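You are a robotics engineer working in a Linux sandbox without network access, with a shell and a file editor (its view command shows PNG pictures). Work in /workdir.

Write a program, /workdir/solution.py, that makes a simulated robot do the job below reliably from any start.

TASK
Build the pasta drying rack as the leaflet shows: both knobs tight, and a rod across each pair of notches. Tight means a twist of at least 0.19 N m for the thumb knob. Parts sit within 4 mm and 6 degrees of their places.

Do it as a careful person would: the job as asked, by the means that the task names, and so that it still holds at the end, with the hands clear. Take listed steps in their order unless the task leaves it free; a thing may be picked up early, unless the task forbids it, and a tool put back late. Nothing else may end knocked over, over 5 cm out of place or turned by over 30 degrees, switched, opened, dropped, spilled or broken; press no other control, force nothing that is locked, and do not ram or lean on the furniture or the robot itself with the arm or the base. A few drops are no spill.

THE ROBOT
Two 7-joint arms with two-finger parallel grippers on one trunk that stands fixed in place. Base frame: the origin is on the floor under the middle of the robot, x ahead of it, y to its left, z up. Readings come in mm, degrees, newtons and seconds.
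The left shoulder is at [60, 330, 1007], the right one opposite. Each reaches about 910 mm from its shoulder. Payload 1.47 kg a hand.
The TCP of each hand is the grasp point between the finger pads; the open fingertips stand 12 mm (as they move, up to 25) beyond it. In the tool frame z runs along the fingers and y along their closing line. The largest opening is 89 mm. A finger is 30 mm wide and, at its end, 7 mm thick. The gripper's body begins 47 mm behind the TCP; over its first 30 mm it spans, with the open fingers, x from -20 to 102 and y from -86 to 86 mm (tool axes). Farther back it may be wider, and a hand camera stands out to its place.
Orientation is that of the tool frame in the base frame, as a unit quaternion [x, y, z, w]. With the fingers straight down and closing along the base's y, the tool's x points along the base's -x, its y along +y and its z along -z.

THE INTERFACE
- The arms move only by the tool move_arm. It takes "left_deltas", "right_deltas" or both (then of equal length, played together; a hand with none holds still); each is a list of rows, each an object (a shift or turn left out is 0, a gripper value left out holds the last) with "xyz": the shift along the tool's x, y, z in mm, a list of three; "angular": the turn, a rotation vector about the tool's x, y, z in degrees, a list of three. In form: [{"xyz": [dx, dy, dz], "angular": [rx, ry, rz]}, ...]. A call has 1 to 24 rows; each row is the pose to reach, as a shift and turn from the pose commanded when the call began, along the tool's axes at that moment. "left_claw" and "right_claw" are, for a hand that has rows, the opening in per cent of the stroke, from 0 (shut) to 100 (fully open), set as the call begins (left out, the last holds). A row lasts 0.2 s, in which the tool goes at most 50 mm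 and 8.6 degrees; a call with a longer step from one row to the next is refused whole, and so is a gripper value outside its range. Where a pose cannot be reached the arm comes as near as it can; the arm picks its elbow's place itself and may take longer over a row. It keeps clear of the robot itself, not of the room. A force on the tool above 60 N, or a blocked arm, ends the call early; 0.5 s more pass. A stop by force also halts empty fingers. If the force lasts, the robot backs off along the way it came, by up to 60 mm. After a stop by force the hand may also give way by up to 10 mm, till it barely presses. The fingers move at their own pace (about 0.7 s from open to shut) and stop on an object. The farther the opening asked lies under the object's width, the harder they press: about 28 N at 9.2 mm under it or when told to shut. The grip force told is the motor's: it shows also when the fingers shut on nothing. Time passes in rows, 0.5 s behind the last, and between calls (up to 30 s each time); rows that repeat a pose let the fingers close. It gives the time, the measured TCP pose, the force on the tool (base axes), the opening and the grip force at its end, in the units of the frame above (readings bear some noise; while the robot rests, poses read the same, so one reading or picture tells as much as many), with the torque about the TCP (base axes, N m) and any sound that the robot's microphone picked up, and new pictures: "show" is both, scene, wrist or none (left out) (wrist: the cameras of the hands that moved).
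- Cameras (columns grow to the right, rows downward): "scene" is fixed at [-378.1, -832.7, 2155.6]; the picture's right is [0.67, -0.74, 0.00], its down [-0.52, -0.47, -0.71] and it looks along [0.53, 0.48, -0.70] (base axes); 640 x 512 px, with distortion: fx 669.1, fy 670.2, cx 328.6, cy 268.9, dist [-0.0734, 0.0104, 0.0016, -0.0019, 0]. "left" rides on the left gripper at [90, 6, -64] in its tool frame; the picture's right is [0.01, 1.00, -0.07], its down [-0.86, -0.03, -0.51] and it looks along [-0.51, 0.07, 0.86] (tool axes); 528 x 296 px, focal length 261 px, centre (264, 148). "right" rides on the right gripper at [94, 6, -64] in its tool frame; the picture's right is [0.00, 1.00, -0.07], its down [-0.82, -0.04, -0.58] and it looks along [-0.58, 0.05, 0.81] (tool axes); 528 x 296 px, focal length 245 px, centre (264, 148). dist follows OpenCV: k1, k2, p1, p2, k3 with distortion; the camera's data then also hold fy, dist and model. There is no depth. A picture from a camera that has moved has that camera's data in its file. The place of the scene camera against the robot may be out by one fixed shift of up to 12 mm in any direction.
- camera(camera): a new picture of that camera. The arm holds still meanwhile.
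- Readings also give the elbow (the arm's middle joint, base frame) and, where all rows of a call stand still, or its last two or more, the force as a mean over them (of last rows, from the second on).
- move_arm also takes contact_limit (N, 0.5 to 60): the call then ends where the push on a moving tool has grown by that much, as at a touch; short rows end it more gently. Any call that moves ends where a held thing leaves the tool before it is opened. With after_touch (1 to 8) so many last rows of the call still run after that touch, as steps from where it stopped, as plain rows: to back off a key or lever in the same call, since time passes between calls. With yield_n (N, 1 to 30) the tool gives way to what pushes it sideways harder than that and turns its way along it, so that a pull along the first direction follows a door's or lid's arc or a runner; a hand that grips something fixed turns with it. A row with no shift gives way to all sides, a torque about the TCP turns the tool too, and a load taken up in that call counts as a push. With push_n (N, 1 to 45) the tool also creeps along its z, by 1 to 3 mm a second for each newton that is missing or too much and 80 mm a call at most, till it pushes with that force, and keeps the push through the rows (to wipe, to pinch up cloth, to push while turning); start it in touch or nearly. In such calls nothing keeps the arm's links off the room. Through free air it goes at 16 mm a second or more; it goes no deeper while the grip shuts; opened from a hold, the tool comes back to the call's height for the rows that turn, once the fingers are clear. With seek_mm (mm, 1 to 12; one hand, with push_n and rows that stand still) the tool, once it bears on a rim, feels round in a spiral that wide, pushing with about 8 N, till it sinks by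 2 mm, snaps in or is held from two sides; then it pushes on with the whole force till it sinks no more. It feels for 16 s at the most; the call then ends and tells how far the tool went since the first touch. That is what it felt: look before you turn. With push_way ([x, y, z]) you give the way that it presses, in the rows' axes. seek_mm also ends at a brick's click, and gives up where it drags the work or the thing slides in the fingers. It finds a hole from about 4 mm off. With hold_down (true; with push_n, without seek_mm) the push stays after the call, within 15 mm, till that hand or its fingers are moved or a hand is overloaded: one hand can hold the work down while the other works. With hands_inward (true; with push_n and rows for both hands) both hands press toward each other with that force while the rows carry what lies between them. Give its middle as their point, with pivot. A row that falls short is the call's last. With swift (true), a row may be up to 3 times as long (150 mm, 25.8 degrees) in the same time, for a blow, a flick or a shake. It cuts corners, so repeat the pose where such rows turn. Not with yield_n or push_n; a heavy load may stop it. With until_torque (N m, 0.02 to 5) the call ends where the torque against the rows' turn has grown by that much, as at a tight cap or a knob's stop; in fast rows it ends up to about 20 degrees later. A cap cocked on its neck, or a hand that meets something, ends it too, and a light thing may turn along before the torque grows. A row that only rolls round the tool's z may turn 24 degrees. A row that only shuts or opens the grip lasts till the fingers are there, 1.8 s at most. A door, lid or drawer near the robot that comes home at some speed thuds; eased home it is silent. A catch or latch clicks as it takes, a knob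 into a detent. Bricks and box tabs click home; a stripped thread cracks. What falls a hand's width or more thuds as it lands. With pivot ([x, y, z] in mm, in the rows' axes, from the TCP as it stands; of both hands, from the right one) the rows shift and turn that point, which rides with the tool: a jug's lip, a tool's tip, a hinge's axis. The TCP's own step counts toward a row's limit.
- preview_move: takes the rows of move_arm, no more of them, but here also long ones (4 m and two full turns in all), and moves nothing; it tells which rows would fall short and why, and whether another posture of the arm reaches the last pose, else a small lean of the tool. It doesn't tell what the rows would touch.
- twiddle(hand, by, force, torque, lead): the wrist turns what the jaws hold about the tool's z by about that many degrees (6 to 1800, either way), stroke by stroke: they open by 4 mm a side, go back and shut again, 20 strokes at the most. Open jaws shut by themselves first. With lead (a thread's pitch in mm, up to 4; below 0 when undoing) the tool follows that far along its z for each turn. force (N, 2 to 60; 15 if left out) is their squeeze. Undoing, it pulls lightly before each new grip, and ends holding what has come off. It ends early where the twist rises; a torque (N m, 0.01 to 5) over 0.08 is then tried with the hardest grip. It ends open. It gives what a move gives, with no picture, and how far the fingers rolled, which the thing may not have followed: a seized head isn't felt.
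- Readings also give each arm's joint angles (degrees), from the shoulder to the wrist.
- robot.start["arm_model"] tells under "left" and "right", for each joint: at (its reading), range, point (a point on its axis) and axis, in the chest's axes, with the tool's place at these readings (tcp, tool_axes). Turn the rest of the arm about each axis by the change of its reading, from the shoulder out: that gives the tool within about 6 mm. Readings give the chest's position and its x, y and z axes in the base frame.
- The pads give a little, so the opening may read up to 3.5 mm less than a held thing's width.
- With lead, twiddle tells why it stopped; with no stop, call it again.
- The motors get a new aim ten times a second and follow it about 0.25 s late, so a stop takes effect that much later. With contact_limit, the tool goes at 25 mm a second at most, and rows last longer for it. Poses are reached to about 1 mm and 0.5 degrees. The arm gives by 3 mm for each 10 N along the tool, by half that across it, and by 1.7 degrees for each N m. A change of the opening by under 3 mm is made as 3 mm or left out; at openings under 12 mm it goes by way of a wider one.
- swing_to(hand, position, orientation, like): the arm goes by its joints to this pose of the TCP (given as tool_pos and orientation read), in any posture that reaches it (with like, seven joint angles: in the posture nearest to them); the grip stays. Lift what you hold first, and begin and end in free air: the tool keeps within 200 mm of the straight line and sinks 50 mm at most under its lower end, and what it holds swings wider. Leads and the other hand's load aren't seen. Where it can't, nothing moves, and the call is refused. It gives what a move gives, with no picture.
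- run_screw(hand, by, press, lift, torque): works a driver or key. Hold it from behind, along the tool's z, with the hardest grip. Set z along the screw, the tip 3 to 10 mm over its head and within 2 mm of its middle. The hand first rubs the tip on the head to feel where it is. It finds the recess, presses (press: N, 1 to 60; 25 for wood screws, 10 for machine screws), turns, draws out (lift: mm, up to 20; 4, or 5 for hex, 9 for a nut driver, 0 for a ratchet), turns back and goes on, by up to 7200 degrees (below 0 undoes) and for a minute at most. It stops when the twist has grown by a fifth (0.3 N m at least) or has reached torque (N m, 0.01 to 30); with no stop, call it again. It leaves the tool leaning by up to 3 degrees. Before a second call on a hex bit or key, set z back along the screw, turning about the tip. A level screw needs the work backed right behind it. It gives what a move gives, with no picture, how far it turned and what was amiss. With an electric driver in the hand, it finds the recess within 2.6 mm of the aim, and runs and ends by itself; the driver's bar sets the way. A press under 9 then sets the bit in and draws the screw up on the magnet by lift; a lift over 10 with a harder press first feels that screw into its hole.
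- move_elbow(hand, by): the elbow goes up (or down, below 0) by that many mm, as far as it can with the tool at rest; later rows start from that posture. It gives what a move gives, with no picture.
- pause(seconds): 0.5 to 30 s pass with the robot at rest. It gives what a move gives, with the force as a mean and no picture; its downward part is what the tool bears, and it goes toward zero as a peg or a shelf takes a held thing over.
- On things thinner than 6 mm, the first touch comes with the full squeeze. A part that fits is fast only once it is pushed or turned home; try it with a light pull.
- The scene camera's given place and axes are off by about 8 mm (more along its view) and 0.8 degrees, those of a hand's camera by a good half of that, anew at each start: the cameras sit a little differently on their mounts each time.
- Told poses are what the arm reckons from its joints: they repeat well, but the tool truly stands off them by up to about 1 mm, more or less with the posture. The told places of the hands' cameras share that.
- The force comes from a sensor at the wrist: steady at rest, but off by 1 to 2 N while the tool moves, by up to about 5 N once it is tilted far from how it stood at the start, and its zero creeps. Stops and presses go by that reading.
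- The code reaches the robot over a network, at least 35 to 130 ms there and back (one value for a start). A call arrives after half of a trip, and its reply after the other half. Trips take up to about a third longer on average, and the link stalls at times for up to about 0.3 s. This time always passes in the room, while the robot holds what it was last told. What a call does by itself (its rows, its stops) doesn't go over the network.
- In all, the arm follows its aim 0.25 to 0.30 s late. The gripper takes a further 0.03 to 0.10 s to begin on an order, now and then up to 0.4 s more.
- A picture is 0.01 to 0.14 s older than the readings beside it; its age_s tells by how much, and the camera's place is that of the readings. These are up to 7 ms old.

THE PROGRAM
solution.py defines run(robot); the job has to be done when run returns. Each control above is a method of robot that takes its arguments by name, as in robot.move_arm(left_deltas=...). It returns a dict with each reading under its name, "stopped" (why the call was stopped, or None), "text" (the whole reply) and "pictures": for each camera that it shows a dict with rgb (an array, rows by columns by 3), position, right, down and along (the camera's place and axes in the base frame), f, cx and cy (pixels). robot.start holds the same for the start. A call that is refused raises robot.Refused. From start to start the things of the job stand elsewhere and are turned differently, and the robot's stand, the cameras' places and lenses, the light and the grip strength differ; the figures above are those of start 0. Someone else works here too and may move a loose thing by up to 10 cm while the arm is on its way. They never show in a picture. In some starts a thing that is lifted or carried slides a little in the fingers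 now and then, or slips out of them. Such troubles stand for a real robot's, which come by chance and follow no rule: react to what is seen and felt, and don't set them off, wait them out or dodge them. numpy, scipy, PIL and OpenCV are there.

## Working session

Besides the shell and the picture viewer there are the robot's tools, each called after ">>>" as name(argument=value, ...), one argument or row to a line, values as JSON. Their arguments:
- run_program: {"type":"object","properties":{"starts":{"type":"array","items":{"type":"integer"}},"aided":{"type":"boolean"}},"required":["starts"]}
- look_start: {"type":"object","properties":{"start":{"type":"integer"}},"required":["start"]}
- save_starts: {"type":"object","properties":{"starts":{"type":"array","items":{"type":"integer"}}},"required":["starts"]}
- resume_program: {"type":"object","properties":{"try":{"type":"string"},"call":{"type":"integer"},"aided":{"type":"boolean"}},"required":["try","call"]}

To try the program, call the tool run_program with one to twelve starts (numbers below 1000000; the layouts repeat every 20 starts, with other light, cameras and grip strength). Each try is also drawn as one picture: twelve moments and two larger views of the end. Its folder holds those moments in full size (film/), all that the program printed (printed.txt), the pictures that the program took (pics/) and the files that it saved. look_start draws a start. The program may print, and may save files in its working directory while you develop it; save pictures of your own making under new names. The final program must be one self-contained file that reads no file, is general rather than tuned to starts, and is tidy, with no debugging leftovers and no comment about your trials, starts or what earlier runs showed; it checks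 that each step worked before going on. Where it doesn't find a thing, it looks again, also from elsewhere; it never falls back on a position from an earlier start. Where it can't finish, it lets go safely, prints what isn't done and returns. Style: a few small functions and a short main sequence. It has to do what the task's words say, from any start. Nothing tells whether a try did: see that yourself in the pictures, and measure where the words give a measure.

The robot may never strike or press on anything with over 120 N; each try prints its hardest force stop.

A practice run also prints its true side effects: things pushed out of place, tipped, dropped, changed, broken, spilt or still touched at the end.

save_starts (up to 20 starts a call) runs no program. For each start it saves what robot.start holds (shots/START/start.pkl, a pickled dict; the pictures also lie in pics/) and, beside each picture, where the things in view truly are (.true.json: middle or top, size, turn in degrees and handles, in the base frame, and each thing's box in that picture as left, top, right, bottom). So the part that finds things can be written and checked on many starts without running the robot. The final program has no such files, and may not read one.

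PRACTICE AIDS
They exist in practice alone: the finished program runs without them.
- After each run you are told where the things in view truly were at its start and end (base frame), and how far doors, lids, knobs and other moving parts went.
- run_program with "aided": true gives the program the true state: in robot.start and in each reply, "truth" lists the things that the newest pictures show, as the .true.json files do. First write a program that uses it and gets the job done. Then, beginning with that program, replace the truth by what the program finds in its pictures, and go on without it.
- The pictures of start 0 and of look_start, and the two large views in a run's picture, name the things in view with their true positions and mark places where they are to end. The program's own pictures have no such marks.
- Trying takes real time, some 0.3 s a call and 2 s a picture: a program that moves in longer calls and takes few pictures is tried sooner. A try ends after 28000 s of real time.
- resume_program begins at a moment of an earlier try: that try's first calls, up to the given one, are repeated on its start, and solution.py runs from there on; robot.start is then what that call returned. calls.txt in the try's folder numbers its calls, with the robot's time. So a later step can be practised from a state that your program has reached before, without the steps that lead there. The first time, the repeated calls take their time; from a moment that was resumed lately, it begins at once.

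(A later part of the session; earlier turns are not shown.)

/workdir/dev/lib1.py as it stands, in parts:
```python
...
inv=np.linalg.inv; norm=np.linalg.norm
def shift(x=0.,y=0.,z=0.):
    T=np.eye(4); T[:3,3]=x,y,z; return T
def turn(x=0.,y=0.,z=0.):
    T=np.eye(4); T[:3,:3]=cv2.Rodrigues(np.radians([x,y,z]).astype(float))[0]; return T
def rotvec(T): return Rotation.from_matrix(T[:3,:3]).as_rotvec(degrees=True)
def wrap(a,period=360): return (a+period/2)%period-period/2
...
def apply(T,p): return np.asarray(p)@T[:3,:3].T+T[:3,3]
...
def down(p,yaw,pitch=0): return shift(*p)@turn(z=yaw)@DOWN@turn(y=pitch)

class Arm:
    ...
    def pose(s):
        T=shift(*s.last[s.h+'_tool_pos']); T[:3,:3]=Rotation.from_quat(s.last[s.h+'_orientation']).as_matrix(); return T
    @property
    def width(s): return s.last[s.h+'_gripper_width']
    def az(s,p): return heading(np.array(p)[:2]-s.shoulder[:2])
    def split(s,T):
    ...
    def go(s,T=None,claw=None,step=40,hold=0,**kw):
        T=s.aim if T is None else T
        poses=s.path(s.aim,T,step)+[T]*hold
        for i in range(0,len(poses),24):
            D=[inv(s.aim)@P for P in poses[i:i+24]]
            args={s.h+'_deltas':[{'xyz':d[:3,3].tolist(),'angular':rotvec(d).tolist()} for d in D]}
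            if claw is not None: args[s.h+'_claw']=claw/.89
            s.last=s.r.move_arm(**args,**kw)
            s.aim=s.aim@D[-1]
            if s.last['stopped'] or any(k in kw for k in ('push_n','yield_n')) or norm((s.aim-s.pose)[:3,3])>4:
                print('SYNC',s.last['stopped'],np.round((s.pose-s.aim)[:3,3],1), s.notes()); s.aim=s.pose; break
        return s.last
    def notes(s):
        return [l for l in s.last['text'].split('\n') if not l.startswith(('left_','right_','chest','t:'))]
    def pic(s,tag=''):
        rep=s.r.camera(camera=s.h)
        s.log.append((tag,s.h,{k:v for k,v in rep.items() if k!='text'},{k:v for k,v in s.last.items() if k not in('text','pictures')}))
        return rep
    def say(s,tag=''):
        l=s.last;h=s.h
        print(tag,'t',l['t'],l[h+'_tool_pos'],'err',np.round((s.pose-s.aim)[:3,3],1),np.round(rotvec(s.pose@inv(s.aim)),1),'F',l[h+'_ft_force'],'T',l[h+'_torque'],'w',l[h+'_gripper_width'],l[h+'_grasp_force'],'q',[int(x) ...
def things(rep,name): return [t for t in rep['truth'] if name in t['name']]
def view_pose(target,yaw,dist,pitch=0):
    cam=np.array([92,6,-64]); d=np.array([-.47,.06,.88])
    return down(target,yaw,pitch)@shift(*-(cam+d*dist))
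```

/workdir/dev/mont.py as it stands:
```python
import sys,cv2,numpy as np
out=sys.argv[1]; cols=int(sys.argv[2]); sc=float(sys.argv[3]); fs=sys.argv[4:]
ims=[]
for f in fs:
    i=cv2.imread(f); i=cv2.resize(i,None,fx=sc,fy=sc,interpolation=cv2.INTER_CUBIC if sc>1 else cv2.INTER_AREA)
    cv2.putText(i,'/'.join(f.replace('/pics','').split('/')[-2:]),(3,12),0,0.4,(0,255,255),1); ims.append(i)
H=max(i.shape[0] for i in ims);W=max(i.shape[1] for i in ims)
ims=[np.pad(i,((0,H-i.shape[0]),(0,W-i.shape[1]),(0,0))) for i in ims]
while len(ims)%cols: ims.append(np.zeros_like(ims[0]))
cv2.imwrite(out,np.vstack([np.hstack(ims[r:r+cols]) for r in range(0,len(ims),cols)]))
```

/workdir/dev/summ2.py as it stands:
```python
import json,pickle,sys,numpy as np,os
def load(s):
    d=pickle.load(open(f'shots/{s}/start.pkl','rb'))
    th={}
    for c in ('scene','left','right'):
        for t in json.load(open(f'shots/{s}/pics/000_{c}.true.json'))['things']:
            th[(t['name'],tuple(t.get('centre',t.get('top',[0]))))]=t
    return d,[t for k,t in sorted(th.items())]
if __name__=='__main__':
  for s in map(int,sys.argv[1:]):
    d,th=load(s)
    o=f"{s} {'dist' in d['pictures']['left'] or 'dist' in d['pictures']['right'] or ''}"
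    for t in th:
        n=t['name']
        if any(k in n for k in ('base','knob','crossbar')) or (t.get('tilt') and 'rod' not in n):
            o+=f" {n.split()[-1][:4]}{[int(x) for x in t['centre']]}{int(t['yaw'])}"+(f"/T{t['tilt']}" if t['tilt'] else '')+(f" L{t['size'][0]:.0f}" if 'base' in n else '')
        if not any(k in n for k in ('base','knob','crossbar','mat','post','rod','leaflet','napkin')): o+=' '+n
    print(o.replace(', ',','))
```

View /workdir/dev/a.png

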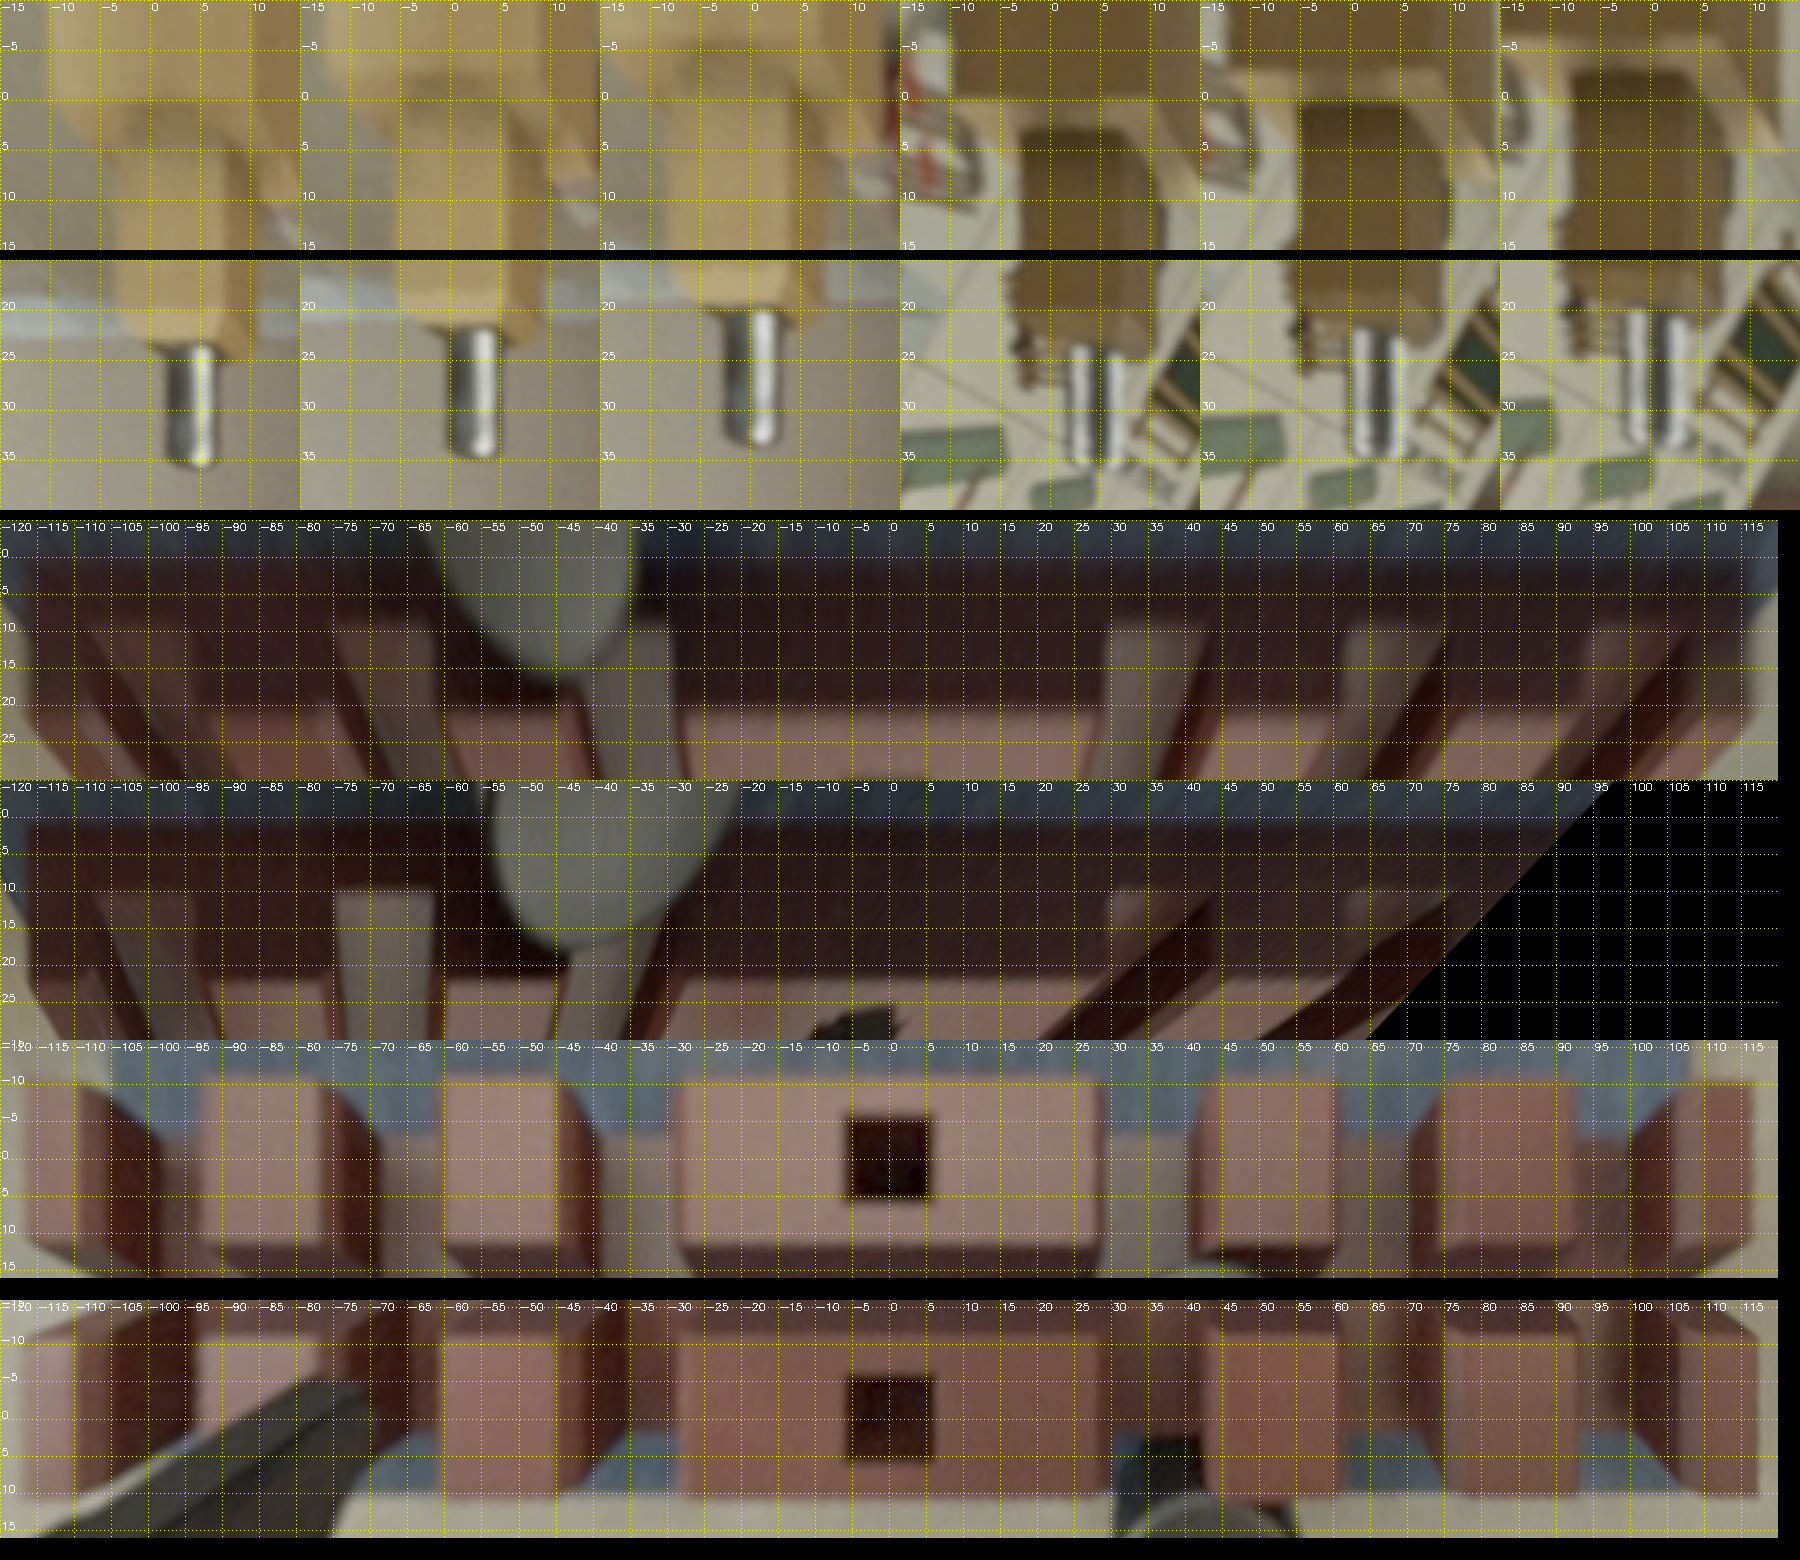

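```bash
cd /workdir && sed -i "s/if not l.startswith(('left_','right_','chest','t:'))/if not l.startswith(('left_','right_','chest','t:','left joints','right joints'))/" dev/lib1.py && cat dev/lib1.py > solution.py; cat >> solution.py <<'E'
def probe(A,T,h0,h1,tag,lim=30,st=1.5):
    out=[]
    for h in np.arange(h0,h1,-st):
        r=A.go(shift(z=h)@T); F=r[A.h+'_ft_force']
        out.append('%.1f:%.0f,%.0f,%.0f'%((A.pose-T)[2,3],*F)+(str(A.notes()) if A.notes() else ''))
        if F[2]>lim: break
    print(tag,' '.join(out))
def run(robot):
    L=Arm(robot,'left'); R=Arm(robot,'right')
    st=robot.start
    base=things(st,'base')[0]; bc=np.array(base['centre']); table=base['foot_top_z'][0]
    s=base['size'][0]/240
    B=shift(bc[0],bc[1],table)@turn(z=base['yaw'])
    R.go(down([300,-400,1100],0))
    def near(A,p,yaw,per): a=A.az(p); return a+wrap(yaw-a,per)
    def up(A,z): A.go(shift(z=table+z-A.aim[2,3])@A.aim)
    socks=sorted([apply(B,[sg*90*s,0,28*s]) for sg in(1,-1)],key=lambda p:p[1])
    tops=[]
    for p,so in zip(sorted(things(st,'post'),key=lambda t:t['centre'][1]),socks):
        c=np.array(p['centre']); g=np.r_[c[:2],p['foot_top_z'][0]+170*s-2]
        T=down(g,near(L,g,p['yaw'],90))
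        up(L,290); L.go(shift(z=80)@T,claw=50); L.pic('post'); L.go(T); L.pic('post0'); L.go(claw=0,hold=4); L.say('grip'); L.pic('post1')
        L.go(shift(z=10)@T,step=5); L.say('lift'); L.go(shift(z=70)@T); L.say('lift'); L.pic('post2')
        T=down(so+[0,0,170*s-2],near(L,so,base['yaw'],90))
        L.go(shift(z=50)@T); L.go(shift(z=6)@T); L.pic('post3')
        probe(L,T,3,-40,'post',40); L.say('in'); L.pic('post4')
        L.go(shift(z=12)@L.aim,step=3); L.say('unload'); tops.append(L.pose[:3,3]+[0,0,2])
        L.go(shift(z=2)@L.aim,step=3); L.say('pull'); L.go(shift(z=-2)@L.aim,step=3)
        L.go(claw=50,hold=3); L.go(shift(z=80)@L.aim); L.pic('post5')
    for p,so,tp in zip(things(st,'crossbar'),socks,tops):
        c=np.array(p['centre']); g=np.r_[c[:2],p['foot_top_z'][0]+28]
        T=down(g,near(L,g,p['yaw'],180))
        up(L,290); L.go(shift(z=250)@T,claw=45); L.go(shift(z=50)@T); L.pic('bar'); L.go(T); L.pic('bar0'); L.go(claw=0,hold=4); L.say('grip'); L.pic('bar1')
        up(L,290); L.say('lift'); L.pic('bar2')
        T=down([so[0],so[1],tp[2]+28],near(L,so,base['yaw']+90,180))
        L.go(shift(z=80)@T); L.go(shift(z=38)@T); L.pic('bar3')
        probe(L,T,27,-20,'bar',40); L.say('in'); L.pic('bar4')
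        L.go(shift(z=12)@L.aim,step=3); L.say('unload')
        L.go(shift(z=2)@L.aim,step=3); L.say('pull'); L.go(shift(z=-2)@L.aim,step=3)
        L.go(claw=50,hold=3); L.go(shift(z=60)@L.aim); L.pic('bar5')
    for p,so,tp in zip(things(st,'knob'),socks,tops):
        c=np.array(p['centre']); g=np.r_[c[:2],p['foot_top_z'][0]+29]
        T=down(g,L.az(g)+90)
        up(L,290); L.go(shift(z=250)@T,claw=50); L.go(shift(z=50)@T); L.pic('knob'); L.go(T); L.pic('knob0'); L.go(claw=0,hold=4); L.say('grip'); L.pic('knob1')
        up(L,290); L.say('lift'); L.pic('knob2')
        T=down([so[0],so[1],tp[2]+22*s+29],L.az(so))
        L.go(shift(z=50)@T); L.go(shift(z=18)@T); L.pic('knob3')
        probe(L,T,15,-5,'knob',6,1); L.say('on'); L.pic('knob4')
        for i in range(4):
            L.last=robot.twiddle(hand='left',by=1800,force=20,torque=.25,lead=1.0); L.aim=L.pose; L.say('twiddle'); print('h',(L.pose-T)[2,3],[k for k in L.last if not k.startswith(('left_','right_'))])
            r=L.pic('knob5'); print(things(r,'knob'))
            if 'twist' in L.last['text'] and i: break
        L.go(claw=50,hold=3); L.go(shift(z=60)@L.aim); L.pic('knob6')
    up(L,300); L.go(down([300,400,1100],0))
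    for p,k in zip(things(st,'rod'),(-100,-68,-36,36,68,100)):
        c=np.array(p['centre']); g=c+[0,0,17]
        T=down(g,near(R,g,p['yaw']+90,180))
        up(R,290); R.go(shift(z=250)@T,claw=26); R.go(shift(z=50)@T); R.pic('rod'); R.go(T); R.pic('rod0'); R.go(claw=0,hold=4); R.say('grip'); R.pic('rod1')
        up(R,290); R.pic('rod2')
        so=apply(B,[0,k*s,0]); so[2]=tops[0][2]+15.5*s+17
        T=down(so,near(R,so,base['yaw'],180))
        R.go(shift(z=70)@T); R.go(shift(z=18)@T); R.pic('rod3')
        probe(R,T,14,-10,'rod',20,2); R.pic('rod4')
        R.go(shift(z=6)@R.aim,step=3); R.say('unload')
        R.go(claw=20,hold=3); R.go(shift(z=60)@R.aim); R.pic('rod5')
    up(R,300); R.go(down([300,-400,1100],0))
    print(robot.camera(camera='scene')['truth'])
    pickle.dump(L.log+R.log,open('log.pkl','wb'))
E
```

```text
(no output)
```

>>> run_program(
  starts=[3],
  aided=true,
)

```text
start 3: the program ran to its end; ended at 701 s after 389 calls; force stops 0; side effects: none; picture: runs/006_start3/film.png
truly, at the start (base frame, mm): green marble base middle [459.0, 46.0, 758.0], turned -134.0 degrees; rack post middle [520.0, 428.0, 852.0], turned 86.0 degrees; notched crossbar middle [330.0, 386.0, 763.0], turned -98.0 degrees; rack post middle [503.0, 311.0, 852.0], turned -98.0 degrees; notched crossbar middle [387.0, 378.0, 763.0], turned -98.0 degrees; drying rod middle [330.0, -283.0, 770.0], turned 175.0 degrees; drying rod middle [370.0, -287.0, 770.0], turned 175.0 degrees; drying rod middle [410.0, -291.0, 770.0], turned 175.0 degrees; drying rod middle [450.0, -294.0, 770.0], turned 175.0 degrees; drying rod middle [488.0, -298.0, 770.0], turned -5.0 degrees; drying rod middle [528.0, -302.0, 770.0], turned -5.0 degrees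; thumb knob middle [473.0, 273.0, 762.0], turned -34.0 degrees; thumb knob middle [417.0, 258.0, 762.0], turned 15.0 degrees; purple drying mat middle [429.0, -292.0, 756.0], turned -95.0 degrees; blue drying mat middle [428.0, 372.0, 757.0], turned -98.0 degrees; pasta rack leaflet middle [725.0, 92.0, 885.0], turned -94.0 degrees
truly, at the end (base frame, mm): green marble base middle [458.0, 53.0, 758.0], turned -135.0 degrees; rack post middle [521.0, 116.0, 854.0], turned 45.0 degrees; notched crossbar middle [393.0, -10.0, 932.0], turned 134.0 degrees; rack post middle [394.0, -10.0, 854.0], turned -135.0 degrees; notched crossbar middle [521.0, 116.0, 932.0], turned 135.0 degrees; drying rod middle [386.0, 121.0, 937.0], turned -45.0 degrees; drying rod middle [325.0, 166.0, 751.0], turned 133.0 degrees; drying rod middle [408.0, 99.0, 937.0], turned -45.0 degrees; drying rod middle [504.0, 5.0, 937.0], turned 134.0 degrees; drying rod middle [481.0, 28.0, 937.0], turned -45.0 degrees; drying rod middle [527.0, -17.0, 937.0], turned 135.0 degrees; thumb knob middle [393.0, -10.0, 953.0], turned 95.0 degrees; thumb knob middle [521.0, 116.0, 953.0], turned 167.0 degrees; blue drying mat middle [427.0, 372.0, 757.0], turned -98.0 degrees; purple drying mat middle [429.0, -292.0, 756.0], turned -95.0 degrees
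C None [1.  0.6 4.7] []
SYNC None [2.2 0.  5.7] []
rod 13.4:1,-2,12 12.0:-1,0,12 11.1:-0,-1,14 11.0:-0,-1,15 10.7:-0,-2,18 9.7:2,-3,24
SYNC None [-1.5  0.2 -5.3] []
unload t 692.2 [530.4, -22.1, 951.7] err [0. 0. 0.] [ 0. -0. -0.] F [2.0, -1.3, 18.6] T [0.23, -0.13, -0.01] w 11.6 27.9 q [31, 18, 2, 96, 0, 65, -12] []
SYNC None [ -3.3  -0.4 -13.8] []
[{'name': 'green marble base', 'centre': [458.0, 53.0, 758.0], 'size': [236.0, 118.0, 28.0], 'yaw': -135.0, 'tilt': 0, 'foot_top_z': [745.0, 772.0]}, {'name': 'rack post', 'centre': [521.0, 116.0, 854.0], 'size': [20.0, 20.0, 199.0], 'yaw': 45.0, 'tilt': 0, 'foot_top_z': [754.0, 954.0]}, {'name': 'notched crossbar', 'centre': [393.0, -10.0, 932.0], 'size': [228.0, 22.0, 22.0], 'yaw': 134.0, 'tilt': 1, 'foot_top_z': [921.0, 943.0]}, {'name': 'rack post', 'centre': [394.0, -10.0, 854.0], 'size': [20.0, 20.0, 199.0], 'yaw': -135.0, 'tilt': 1, 'foot_top_z': [754.0, 954.0]}, {'name': 'notched crossbar', 'centre': [521.0, 116.0, 932.0], 'size': [228.0, 22.0, 22.0], 'yaw': 135.0, 'tilt': 0, 'foot_top_z': [921.0, 943.0]}, {'name': 'drying rod', 'centre': [386.0, 121.0, 937.0], 'size': [12.0, 12.0, 236.0], 'yaw': -45.0, 'tilt': 90, 'foot_top_z': [929.0, 945.0]}, {'name': 'drying rod', 'centre': [325.0, 166.0, 751.0], 'size': [12.0, 12.0, 236.0], 'yaw': 133.0, 'tilt': 90, 'foot_top_z': [744.0, 757.0]}, {'name': 'drying rod', 'centre': [408.0, 99.0, 937.0], 'size': [12.0, 12.0, 236.0], 'yaw': -45.0, 'tilt': 90, 'foot_top_z': [929.0, 945.0]}, {'name': 'drying rod', 'centre': [504.0, 5.0, 937.0], 'size': [12.0, 12.0, 236.0], 'yaw': 134.0, 'tilt': 90, 'foot_top_z': [929.0, 945.0]}, {'name': 'drying rod', 'centre': [481.0, 28.0, 937.0], 'size': [12.0, 12.0, 236.0], 'yaw': -45.0, 'tilt': 90, 'foot_top_z': [929.0, 945.0]}, {'name': 'drying rod',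 'centre': [527.0, -17.0, 937.0], 'size': [12.0, 12.0, 236.0], 'yaw': 135.0, 'tilt': 90, 'foot_top_z': [930.0, 945.0]}, {'name': 'thumb knob', 'centre': [393.0, -10.0, 953.0], 'size': [28.0, 28.0, 20.0], 'yaw': 95.0, 'tilt': 1, 'foot_top_z': [943.0, 963.0]}, {'name': 'thumb knob', 'centre': [521.0, 116.0, 953.0], 'size': [28.0, 28.0, 20.0], 'yaw': 167.0, 'tilt': 0, 'foot_top_z': [943.0, 963.0]}, {'name': 'blue drying mat', 'centre': [427.0, 372.0, 757.0], 'size': [246.0, 255.0, 24.0], 'yaw': -98.0, 'tilt': 0, 'foot_top_z': [745.0, 768.0]}, {'name': 'purple drying mat', 'centre': [429.0, -292.0, 756.0], 'size': [250.0, 260.0, 23.0], 'yaw': -95.0, 'tilt': 0, 'foot_top_z': [745.0, 767.0]}]
```

```bash
cd /workdir && sed 's/ q \[[^]]*\]//; s/ err \[[^]]*\] \[[^]]*\]//' runs/006_start3/printed.txt | grep -v "^\[{" | grep -v "^SYNC None.*\[\]$" | grep -v ^grip | cut -c1-520 | head -60
```

```text
lift t 15.7 [503.1, 310.8, 928.6] F [0.1, 0.2, -0.7] T [-0.04, 0.02, -0.01] w 19.6 27.7 []
lift t 16.7 [502.4, 310.8, 987.9] F [0.2, 0.1, -0.8] T [-0.02, 0.03, -0.01] w 19.6 28.2 []
post 3.5:0,-0,-0 2.2:0,0,-0 0.6:0,0,-0 -1.9:0,0,-0 -2.9:0,0,-0 -4.2:0,-0,-0 -5.5:0,-0,-0 -7.1:0,0,-0 -8.5:0,0,-0 -10.3:0,-0,-0 -11.7:0,-0,-0 -12.8:0,0,-0 -14.7:0,0,-0 -16.2:0,-0,-0 -17.4:0,0,-0 -18.1:0,0,1 -18.1:-0,1,5 -18.1:-0,1,7 -18.1:-1,2,16 -18.3:-1,3,26 -25.3:-1,2,28 -25.3:-1,2,29 -25.6:-1,3,30 -30.3:0,0,32 -30.3:-1,2,35 -30.3:-0,1,36 -30.4:-1,1,45
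in t 42.0 [398.7, -19.1, 907.3] F [-1.2, 0.9, 44.9] T [0.31, 0.26, 0.01] w 19.6 27.7 []
unload t 43.8 [397.5, -18.2, 907.1] F [3.1, -2.4, 24.8] T [-0.21, -0.43, -0.01] w 19.6 27.5 []
pull t 44.5 [397.3, -18.1, 907.1] F [4.2, -3.5, 21.3] T [-0.32, -0.45, 0.05] w 19.6 28.2 []
lift t 57.3 [520.2, 427.4, 929.5] F [-0.3, 0.4, -0.8] T [-0.01, -0.04, 0.0] w 19.6 27.6 []
lift t 58.3 [520.1, 427.6, 990.0] F [0.1, 0.0, -0.9] T [0.0, 0.0, 0.01] w 19.6 28.1 []
post 3.7:0,0,-1 1.3:0,0,-1 0.3:0,0,-1 -0.9:0,0,-1 -2.3:-0,0,-1 -4.6:-0,0,-1 -6.0:-0,0,-1 -7.4:-0,0,-1 -8.4:-0,0,-1 -10.1:-0,0,-1 -11.0:-0,0,-0 -13.5:-0,0,-0 -14.6:0,0,-0 -16.1:-0,0,-0 -16.2:-0,0,2 -16.2:-1,1,6 -16.2:-2,1,8 -16.2:-3,1,16 -16.6:-2,1,27 -24.6:-2,0,28 -24.7:-3,0,30 -27.3:-2,1,28 -27.4:-3,0,30 -29.9:-1,0,28 -30.2:-3,0,30 -30.2:-3,0,32 -30.3:-5,1,42
in t 85.1 [521.7, 109.1, 907.4] F [-4.6, 1.2, 41.5] T [0.09, 0.18, -0.02] w 19.6 27.8 []
unload t 86.8 [521.5, 109.3, 907.4] F [1.4, -1.9, 21.2] T [-0.18, -0.28, 0.0] w 19.6 27.7 []
pull t 87.6 [521.2, 109.6, 907.4] F [2.4, -2.3, 17.9] T [-0.21, -0.34, 0.0] w 19.6 28.4 []
lift t 104.0 [330.5, 386.4, 1035.5] F [-0.2, 0.2, -0.8] T [-0.03, -0.04, 0.01] w 21.6 28.2 []
bar 27.4:0,0,-1 25.7:-0,-0,-0 24.5:-0,0,-1 23.1:-0,0,-1 21.7:-0,0,-0 20.1:-0,0,-1 17.8:-0,-0,-1 16.6:-0,0,-1 15.1:-0,-0,-1 14.0:-0,-0,-1 12.9:-0,-0,0 12.7:-0,-0,3 12.9:-0,0,6 12.9:-0,0,8 12.3:-0,1,17 12.3:0,0,26 4.2:1,-1,27 4.0:1,-0,30 3.7:1,-0,31 -4.3:1,-1,27 -4.6:1,-1,29 -5.0:1,-1,30 -5.4:1,-1,31 -9.9:2,-1,27 -10.2:1,-0,30 -10.4:1,-0,31 -10.9:1,-0,32 -17.4:1,-1,26 -17.4:0,-0,22 -17.7:0,-1,25 -17.9:0,-0,27 -18.0:1,-0,28
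in t 135.0 [397.1, -18.0, 919.1] F [0.6, -0.4, 27.8] T [-0.09, -0.12, 0.02] w 21.6 27.6 []
unload t 136.7 [395.2, -15.1, 919.7] F [0.9, -0.9, 12.6] T [-0.1, -0.11, 0.02] w 20.8 28.1 []
pull t 137.5 [394.6, -14.7, 919.9] F [0.7, -0.8, 9.9] T [-0.06, -0.11, 0.02] w 20.8 27.6 []
lift t 154.1 [388.2, 377.8, 1036.3] F [0.0, 0.0, -1.0] T [-0.01, -0.01, 0.0] w 21.6 27.8 []
bar 28.3:0,0,-1 26.7:0,0,-1 25.3:0,0,-1 23.8:-0,0,-1 22.3:-0,0,-1 20.5:-0,-0,-1 19.1:0,0,-1 17.6:-0,0,-1 16.0:-0,0,-1 14.3:-0,0,-1 13.3:-0,0,0 13.3:-0,0,3 13.4:-1,0,5 13.0:-1,0,12 12.7:-1,-1,22 12.5:0,-1,30 -0.4:2,-1,26 -0.3:1,-1,29 -0.7:1,-1,30 -1.7:1,-1,30 -3.1:1,-1,30 -4.3:1,-1,30 -6.4:1,-1,30 -7.5:1,-1,30 -8.3:1,-1,31 -11.4:1,-1,30 -12.2:1,-1,31 -13.0:1,-1,31 -18.3:1,-0,28 -18.5:1,-1,28 -19.0:1,-1,30 -20.3:1,-1,30
in t 185.1 [520.6, 110.3, 917.1] F [0.9, -0.8, 29.7] T [-0.14, -0.19, 0.03] w 21.2 28.0 []
unload t 186.8 [517.4, 112.4, 917.6] F [1.8, -0.6, 14.4] T [-0.08, -0.22, 0.0] w 21.2 27.3 []
pull t 187.6 [517.3, 112.7, 917.7] F [1.7, -0.8, 11.4] T [-0.11, -0.23, 0.01] w 20.8 27.4 []
lift t 204.1 [473.8, 273.1, 1034.8] F [0.0, 0.0, -0.6] T [-0.01, -0.03, 0.0] w 27.2 27.9 []
knob 19.0:-0,0,5 18.7:-0,1,12
on t 210.7 [399.4, -19.2, 978.4] F [-0.4, 0.9, 11.5] T [0.15, -0.07, -0.01] w 26.8 27.6 []
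twiddle t 272.7 [399.3, -18.6, 976.8] F [-0.1, 0.0, -0.3] T [0.01, -0.02, 0.0] w 41.2 0.0 ['fingers rolled: 1050.0', 'strokes: 7']
h 17.066666666666606 ['stopped', 'text', 't', 'chest position', 'chest axes', 'fingers rolled', 'strokes', 'truth', 'pictures']
twiddle t 332.8 [399.4, -16.9, 975.9] F [-0.4, -0.1, -0.4] T [0.02, -0.08, 0.0] w 41.2 0.1 ['fingers rolled: 900.0', 'strokes: 6']
h 16.16666666666663 ['stopped', 'text', 't', 'chest position', 'chest axes', 'fingers rolled', 'strokes', 'truth', 'pictures']
twiddle t 367.3 [399.2, -16.1, 975.6] F [-0.4, -0.1, -0.1] T [0.01, -0.08, -0.01] w 40.4 0.1 ['fingers rolled: 309.0', 'strokes: 4', 'stopped: the twist at the wrist rose to the torque asked for']
h 15.866666666666674 ['stopped', 'text', 't', 'chest position', 'chest axes', 'fingers rolled', 'strokes', 'truth', 'pictures']
lift t 383.1 [415.8, 258.7, 1035.1] F [-0.2, 0.0, -0.7] T [0.02, -0.05, 0.0] w 27.2 27.9 []
knob 18.9:-1,0,5 18.9:-1,0,6
on t 389.2 [521.0, 109.6, 978.9] F [-1.0, 0.1, 6.1] T [0.09, 0.03, 0.0] w 27.2 28.2 []
twiddle t 452.2 [520.2, 111.1, 976.2] F [-0.4, -0.4, -0.1] T [0.07, -0.07, 0.0] w 41.2 0.1 ['fingers rolled: 1060.0', 'strokes: 7']
h 16.166666666666742 ['stopped', 'text', 't', 'chest position', 'chest axes', 'fingers rolled', 'strokes', 'truth', 'pictures']
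twiddle t 513.8 [520.4, 109.5, 973.8] F [-0.4, -0.2, -0.2] T [0.04, -0.05, -0.01] w 41.2 0.1 ['fingers rolled: 900.0', 'strokes: 6']
h 13.766666666666652 ['stopped', 'text', 't', 'chest position', 'chest axes', 'fingers rolled', 'strokes', 'truth', 'pictures']
twiddle t 547.5 [521.1, 108.4, 973.0] F [-0.5, -0.2, -0.3] T [0.04, -0.08, -0.02] w 41.6 0.0 ['fingers rolled: 290.0', 'strokes: 4', 'stopped: the twist at the wrist rose to the torque asked for']
h 12.966666666666697 ['stopped', 'text', 't', 'chest position', 'chest axes', 'fingers rolled', 'strokes', 'truth', 'pictures']
rod 13.8:0,-1,0 13.0:-1,0,2 12.7:-1,1,4 11.9:-2,1,7 11.7:-6,4,14 0.6:-0,0,8 -0.9:3,-2,4 -0.9:3,-3,3 -1.4:2,-3,5 -1.8:2,-2,6 -2.7:2,-1,9 -3.1:1,-1,10
unload t 580.3 [387.3, 114.9, 939.6] F [2.6, -1.3, 4.8] T [0.23, -0.16, 0.03] w 11.6 28.1 []
rod 18.4:-2,1,7 17.8:-4,2,14 14.0:-3,3,18 12.6:-3,4,23
unload t 602.7 [411.3, 93.2, 954.7] F [-1.8, 3.4, 16.7] T [0.32, -0.04, 0.03] w 11.6 28.2 []
rod 20.1:-2,0,9 19.6:-5,2,18 18.2:-8,4,28
unload t 626.7 [433.4, 72.4, 959.8] F [-5.7, 3.1, 21.3] T [0.29, 0.08, 0.08] w 11.6 27.7 []
rod 22.8:1,-3,20
unload t 647.9 [485.8, 22.5, 964.2] F [1.5, -2.1, 12.1] T [0.15, -0.04, -0.02] w 11.6 27.8 []
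rod 26.7:4,-7,28
unload t 669.0 [510.8, -0.8, 968.0] F [3.2, -5.1, 20.8] T [0.05, -0.16, -0.03] w 11.6 27.7 []
rod 13.4:1,-2,12 12.0:-1,0,12 11.1:-0,-1,14 11.0:-0,-1,15 10.7:-0,-2,18 9.7:2,-3,24
unload t 692.2 [530.4, -22.1, 951.7] F [2.0, -1.3, 18.6] T [0.23, -0.13, -0.01] w 11.6 27.9 []
```

```bash
cd /workdir
python3 - <<'E'
import re
s=open('/workdir/dev/lib1.py').read()
old=s[s.index("            if s.last['stopped'] or any"):s.index("        return s.last\n    def notes")]
new='''            gap=inv(s.aim)@s.pose
            if s.last['stopped']:
                s.aim=s.pose@shift(*-(s.pose[:3,:3].T@s.last[s.h+'_ft_force'])*[.15,.15,.3])
                s.say('STOP'); break
            elif s.notes(): s.say('NOTE')
            if norm(s.last[s.h+'_ft_force'])<3 and norm(D[-1][:3,3])>3:
                k=1 if norm(gap[:3,3])>2 else .4
                if k==1: s.say('GAP')
                s.aim=s.aim@shift(*gap[:3,3]*k)@turn(*rotvec(gap)*k)
'''
open('/workdir/dev/lib1.py','w').write(s.replace(old,new))
E
cat dev/lib1.py > solution.py; cat >> solution.py <<'E'
def run(robot):
    L=Arm(robot,'left'); R=Arm(robot,'right'); R.log=L.log
    try: job(robot,L,R)
    finally: pickle.dump(L.log,open('log.pkl','wb'))
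def job(robot,L,R):
    known={}
    def survey(A,spots):
        A.go(shift(z=1120-A.aim[2,3])@A.aim)
        for x,y,yaw in spots:
            A.go(down([x,y,1220],yaw,30)@shift(-90,0,64)); r=A.pic('survey')
            for t in r['truth']: known[t['name'],tuple(np.round(np.array(t['centre'])/12))]=t
    def park(A): A.go(shift(z=max(0,1050-A.aim[2,3]))@A.aim); A.go(down([280,A.shoulder[1]*1.4,1120],0))
    park(R); survey(L,[(380,380,0),(560,380,0),(560,120,0),(400,60,-20)])
    st={'truth':list(known.values())}
    base=things(st,'base')[0]; bc=np.array(base['centre']); table=base['foot_top_z'][0]
    def calib(A):
        a=A.az(bc)
        far=max(0,norm((bc-A.shoulder)[:2])-520)
        c=bc-far*np.array([np.cos(np.radians(a)),np.sin(np.radians(a)),0])
        for yaw,d,p in ((-135,370,0),(-70,370,0),(0,370,15),(70,370,0),(135,370,0)):
            A.go(view_pose(c,a+yaw,d,p)); A.pic('base')
    calib(L); park(L); survey(R,[(380,-300,0),(560,-300,0),(500,-50,20)]); calib(R); park(R)
    uniq=[]
    for t in known.values():
        if not any(u['name']==t['name'] and norm(np.subtract(u['centre'],t['centre']))<20 for u in uniq): uniq.append(t)
    st={'truth':uniq}
    s=base['size'][0]/240
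    B=shift(bc[0],bc[1],table)@turn(z=base['yaw'])
    def near(A,p,yaw,per): a=A.az(p); return a+wrap(yaw-a,per)
    def up(A,z): return A.go(shift(z=table+z-A.aim[2,3])@A.aim)
    def now(A,p,tag):
        c=things(A.pic(tag),p['name'])
        q=min(c,key=lambda t:norm(np.subtract(t['centre'],p['centre']))) if c else None
        if q is None or norm(np.subtract(q['centre'],p['centre']))>3: print('MOVED',tag,A.last['t'],p['centre'],[(u['centre'],u['yaw'],u['tilt']) for u in c]); return None
        return q
    def carry(A,p,T,G,tag,claw,over):
        up(A,270); A.go(shift(z=table+270-T[2,3])@T,claw=claw); A.go(shift(z=60)@T)
        if not now(A,p,tag): return
        A.go(T)
        if not now(A,p,tag+'0'): return
        A.go(claw=0,hold=4); A.pic(tag+'1'); print('held',tag,A.last['t'],A.width)
        for i,P in enumerate((shift(z=table+270-T[2,3])@T,shift(z=table+270-G[2,3])@G,shift(z=over)@G)):
            A.go(P); r=A.pic(tag+'%d'%(i+2))
            if A.last['stopped'] or A.width<5:
                robot.pause(seconds=2)
                print('LOST',tag,A.width,[(u['centre'],u['yaw'],u['tilt']) for u in things(robot.camera(camera='scene'),p['name'])]); A.go(claw=89); up(A,270); A.pic('lost'); return
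            c=things(r,p['name'])
            if c:
                q=min(c,key=lambda t:norm((t['centre']-A.pose[:3,3])[:2])); print('  inhand',(apply(inv(A.pose),q['centre'])-apply(inv(T),p['centre'])).round(0),q['tilt'],end='')
        print()
        A.go(shift(z=-4)@G,step=3,contact_limit=6 if 'rod' not in tag else 3); print('  at',(A.pose-G)[:3,3].round(1)); A.pic(tag+'5')
        A.go(claw=min(claw,A.width+10),hold=3); A.go(shift(z=60)@A.aim); A.pic(tag+'6')
        now(A,base,'chk')
        return True
    socks=sorted([apply(B,[sg*90*s,0,180*s]) for sg in(1,-1)],key=lambda p:p[1])
    ok=True
    for p,so in zip(sorted(things(st,'post'),key=lambda t:t['centre'][1]),socks):
        c=np.array(p['centre']); g=np.r_[c[:2],p['foot_top_z'][0]+170*s-2]
        if not carry(L,p,down(g,near(L,g,p['yaw'],90)),down(so-[0,0,2],near(L,so,base['yaw'],90)),'post',50,26): return
    for p,so in zip(things(st,'crossbar'),socks):
        c=np.array(p['centre']); g=np.r_[c[:2],p['foot_top_z'][0]+28]
        if not carry(L,p,down(g,near(L,g,p['yaw'],180)),down(so+[0,0,28],near(L,so,base['yaw']+90,180)),'bar',40,40): return
    for p,so in zip(things(st,'knob'),socks):
        c=np.array(p['centre']); g=np.r_[c[:2],p['foot_top_z'][0]+29]
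        if p['tilt']>3 or c[1]-bc[1]<200:
            up(L,270)
            for yaw in (150,90): L.go(down(np.r_[c[:2],table+270],yaw)@shift(x=40),claw=89); L.pic('knobfar')
            L.go(down(np.r_[c[:2],table+110],120)@shift(x=40)); L.pic('knobside'); continue
        carry(L,p,down(g,90),down(so+[0,0,22*s+6+29],L.az(so)),'knob',45,12)
    park(L)
    for p,k in zip(things(st,'rod'),(-100,-68,-36,36,68,100)):
        c=np.array(p['centre']); g=c+[0,0,17]; so=apply(B,[0,k*s,195.5*s+17])
        carry(R,p,down(g,near(R,g,p['yaw']+90,180)),down(so,near(R,so,base['yaw'],180)),'rod',26,20)
    up(R,290); R.pic('end'); survey(R,[(380,-300,0),(500,-50,20)]); park(R)
E
```

```text
(no output)
```

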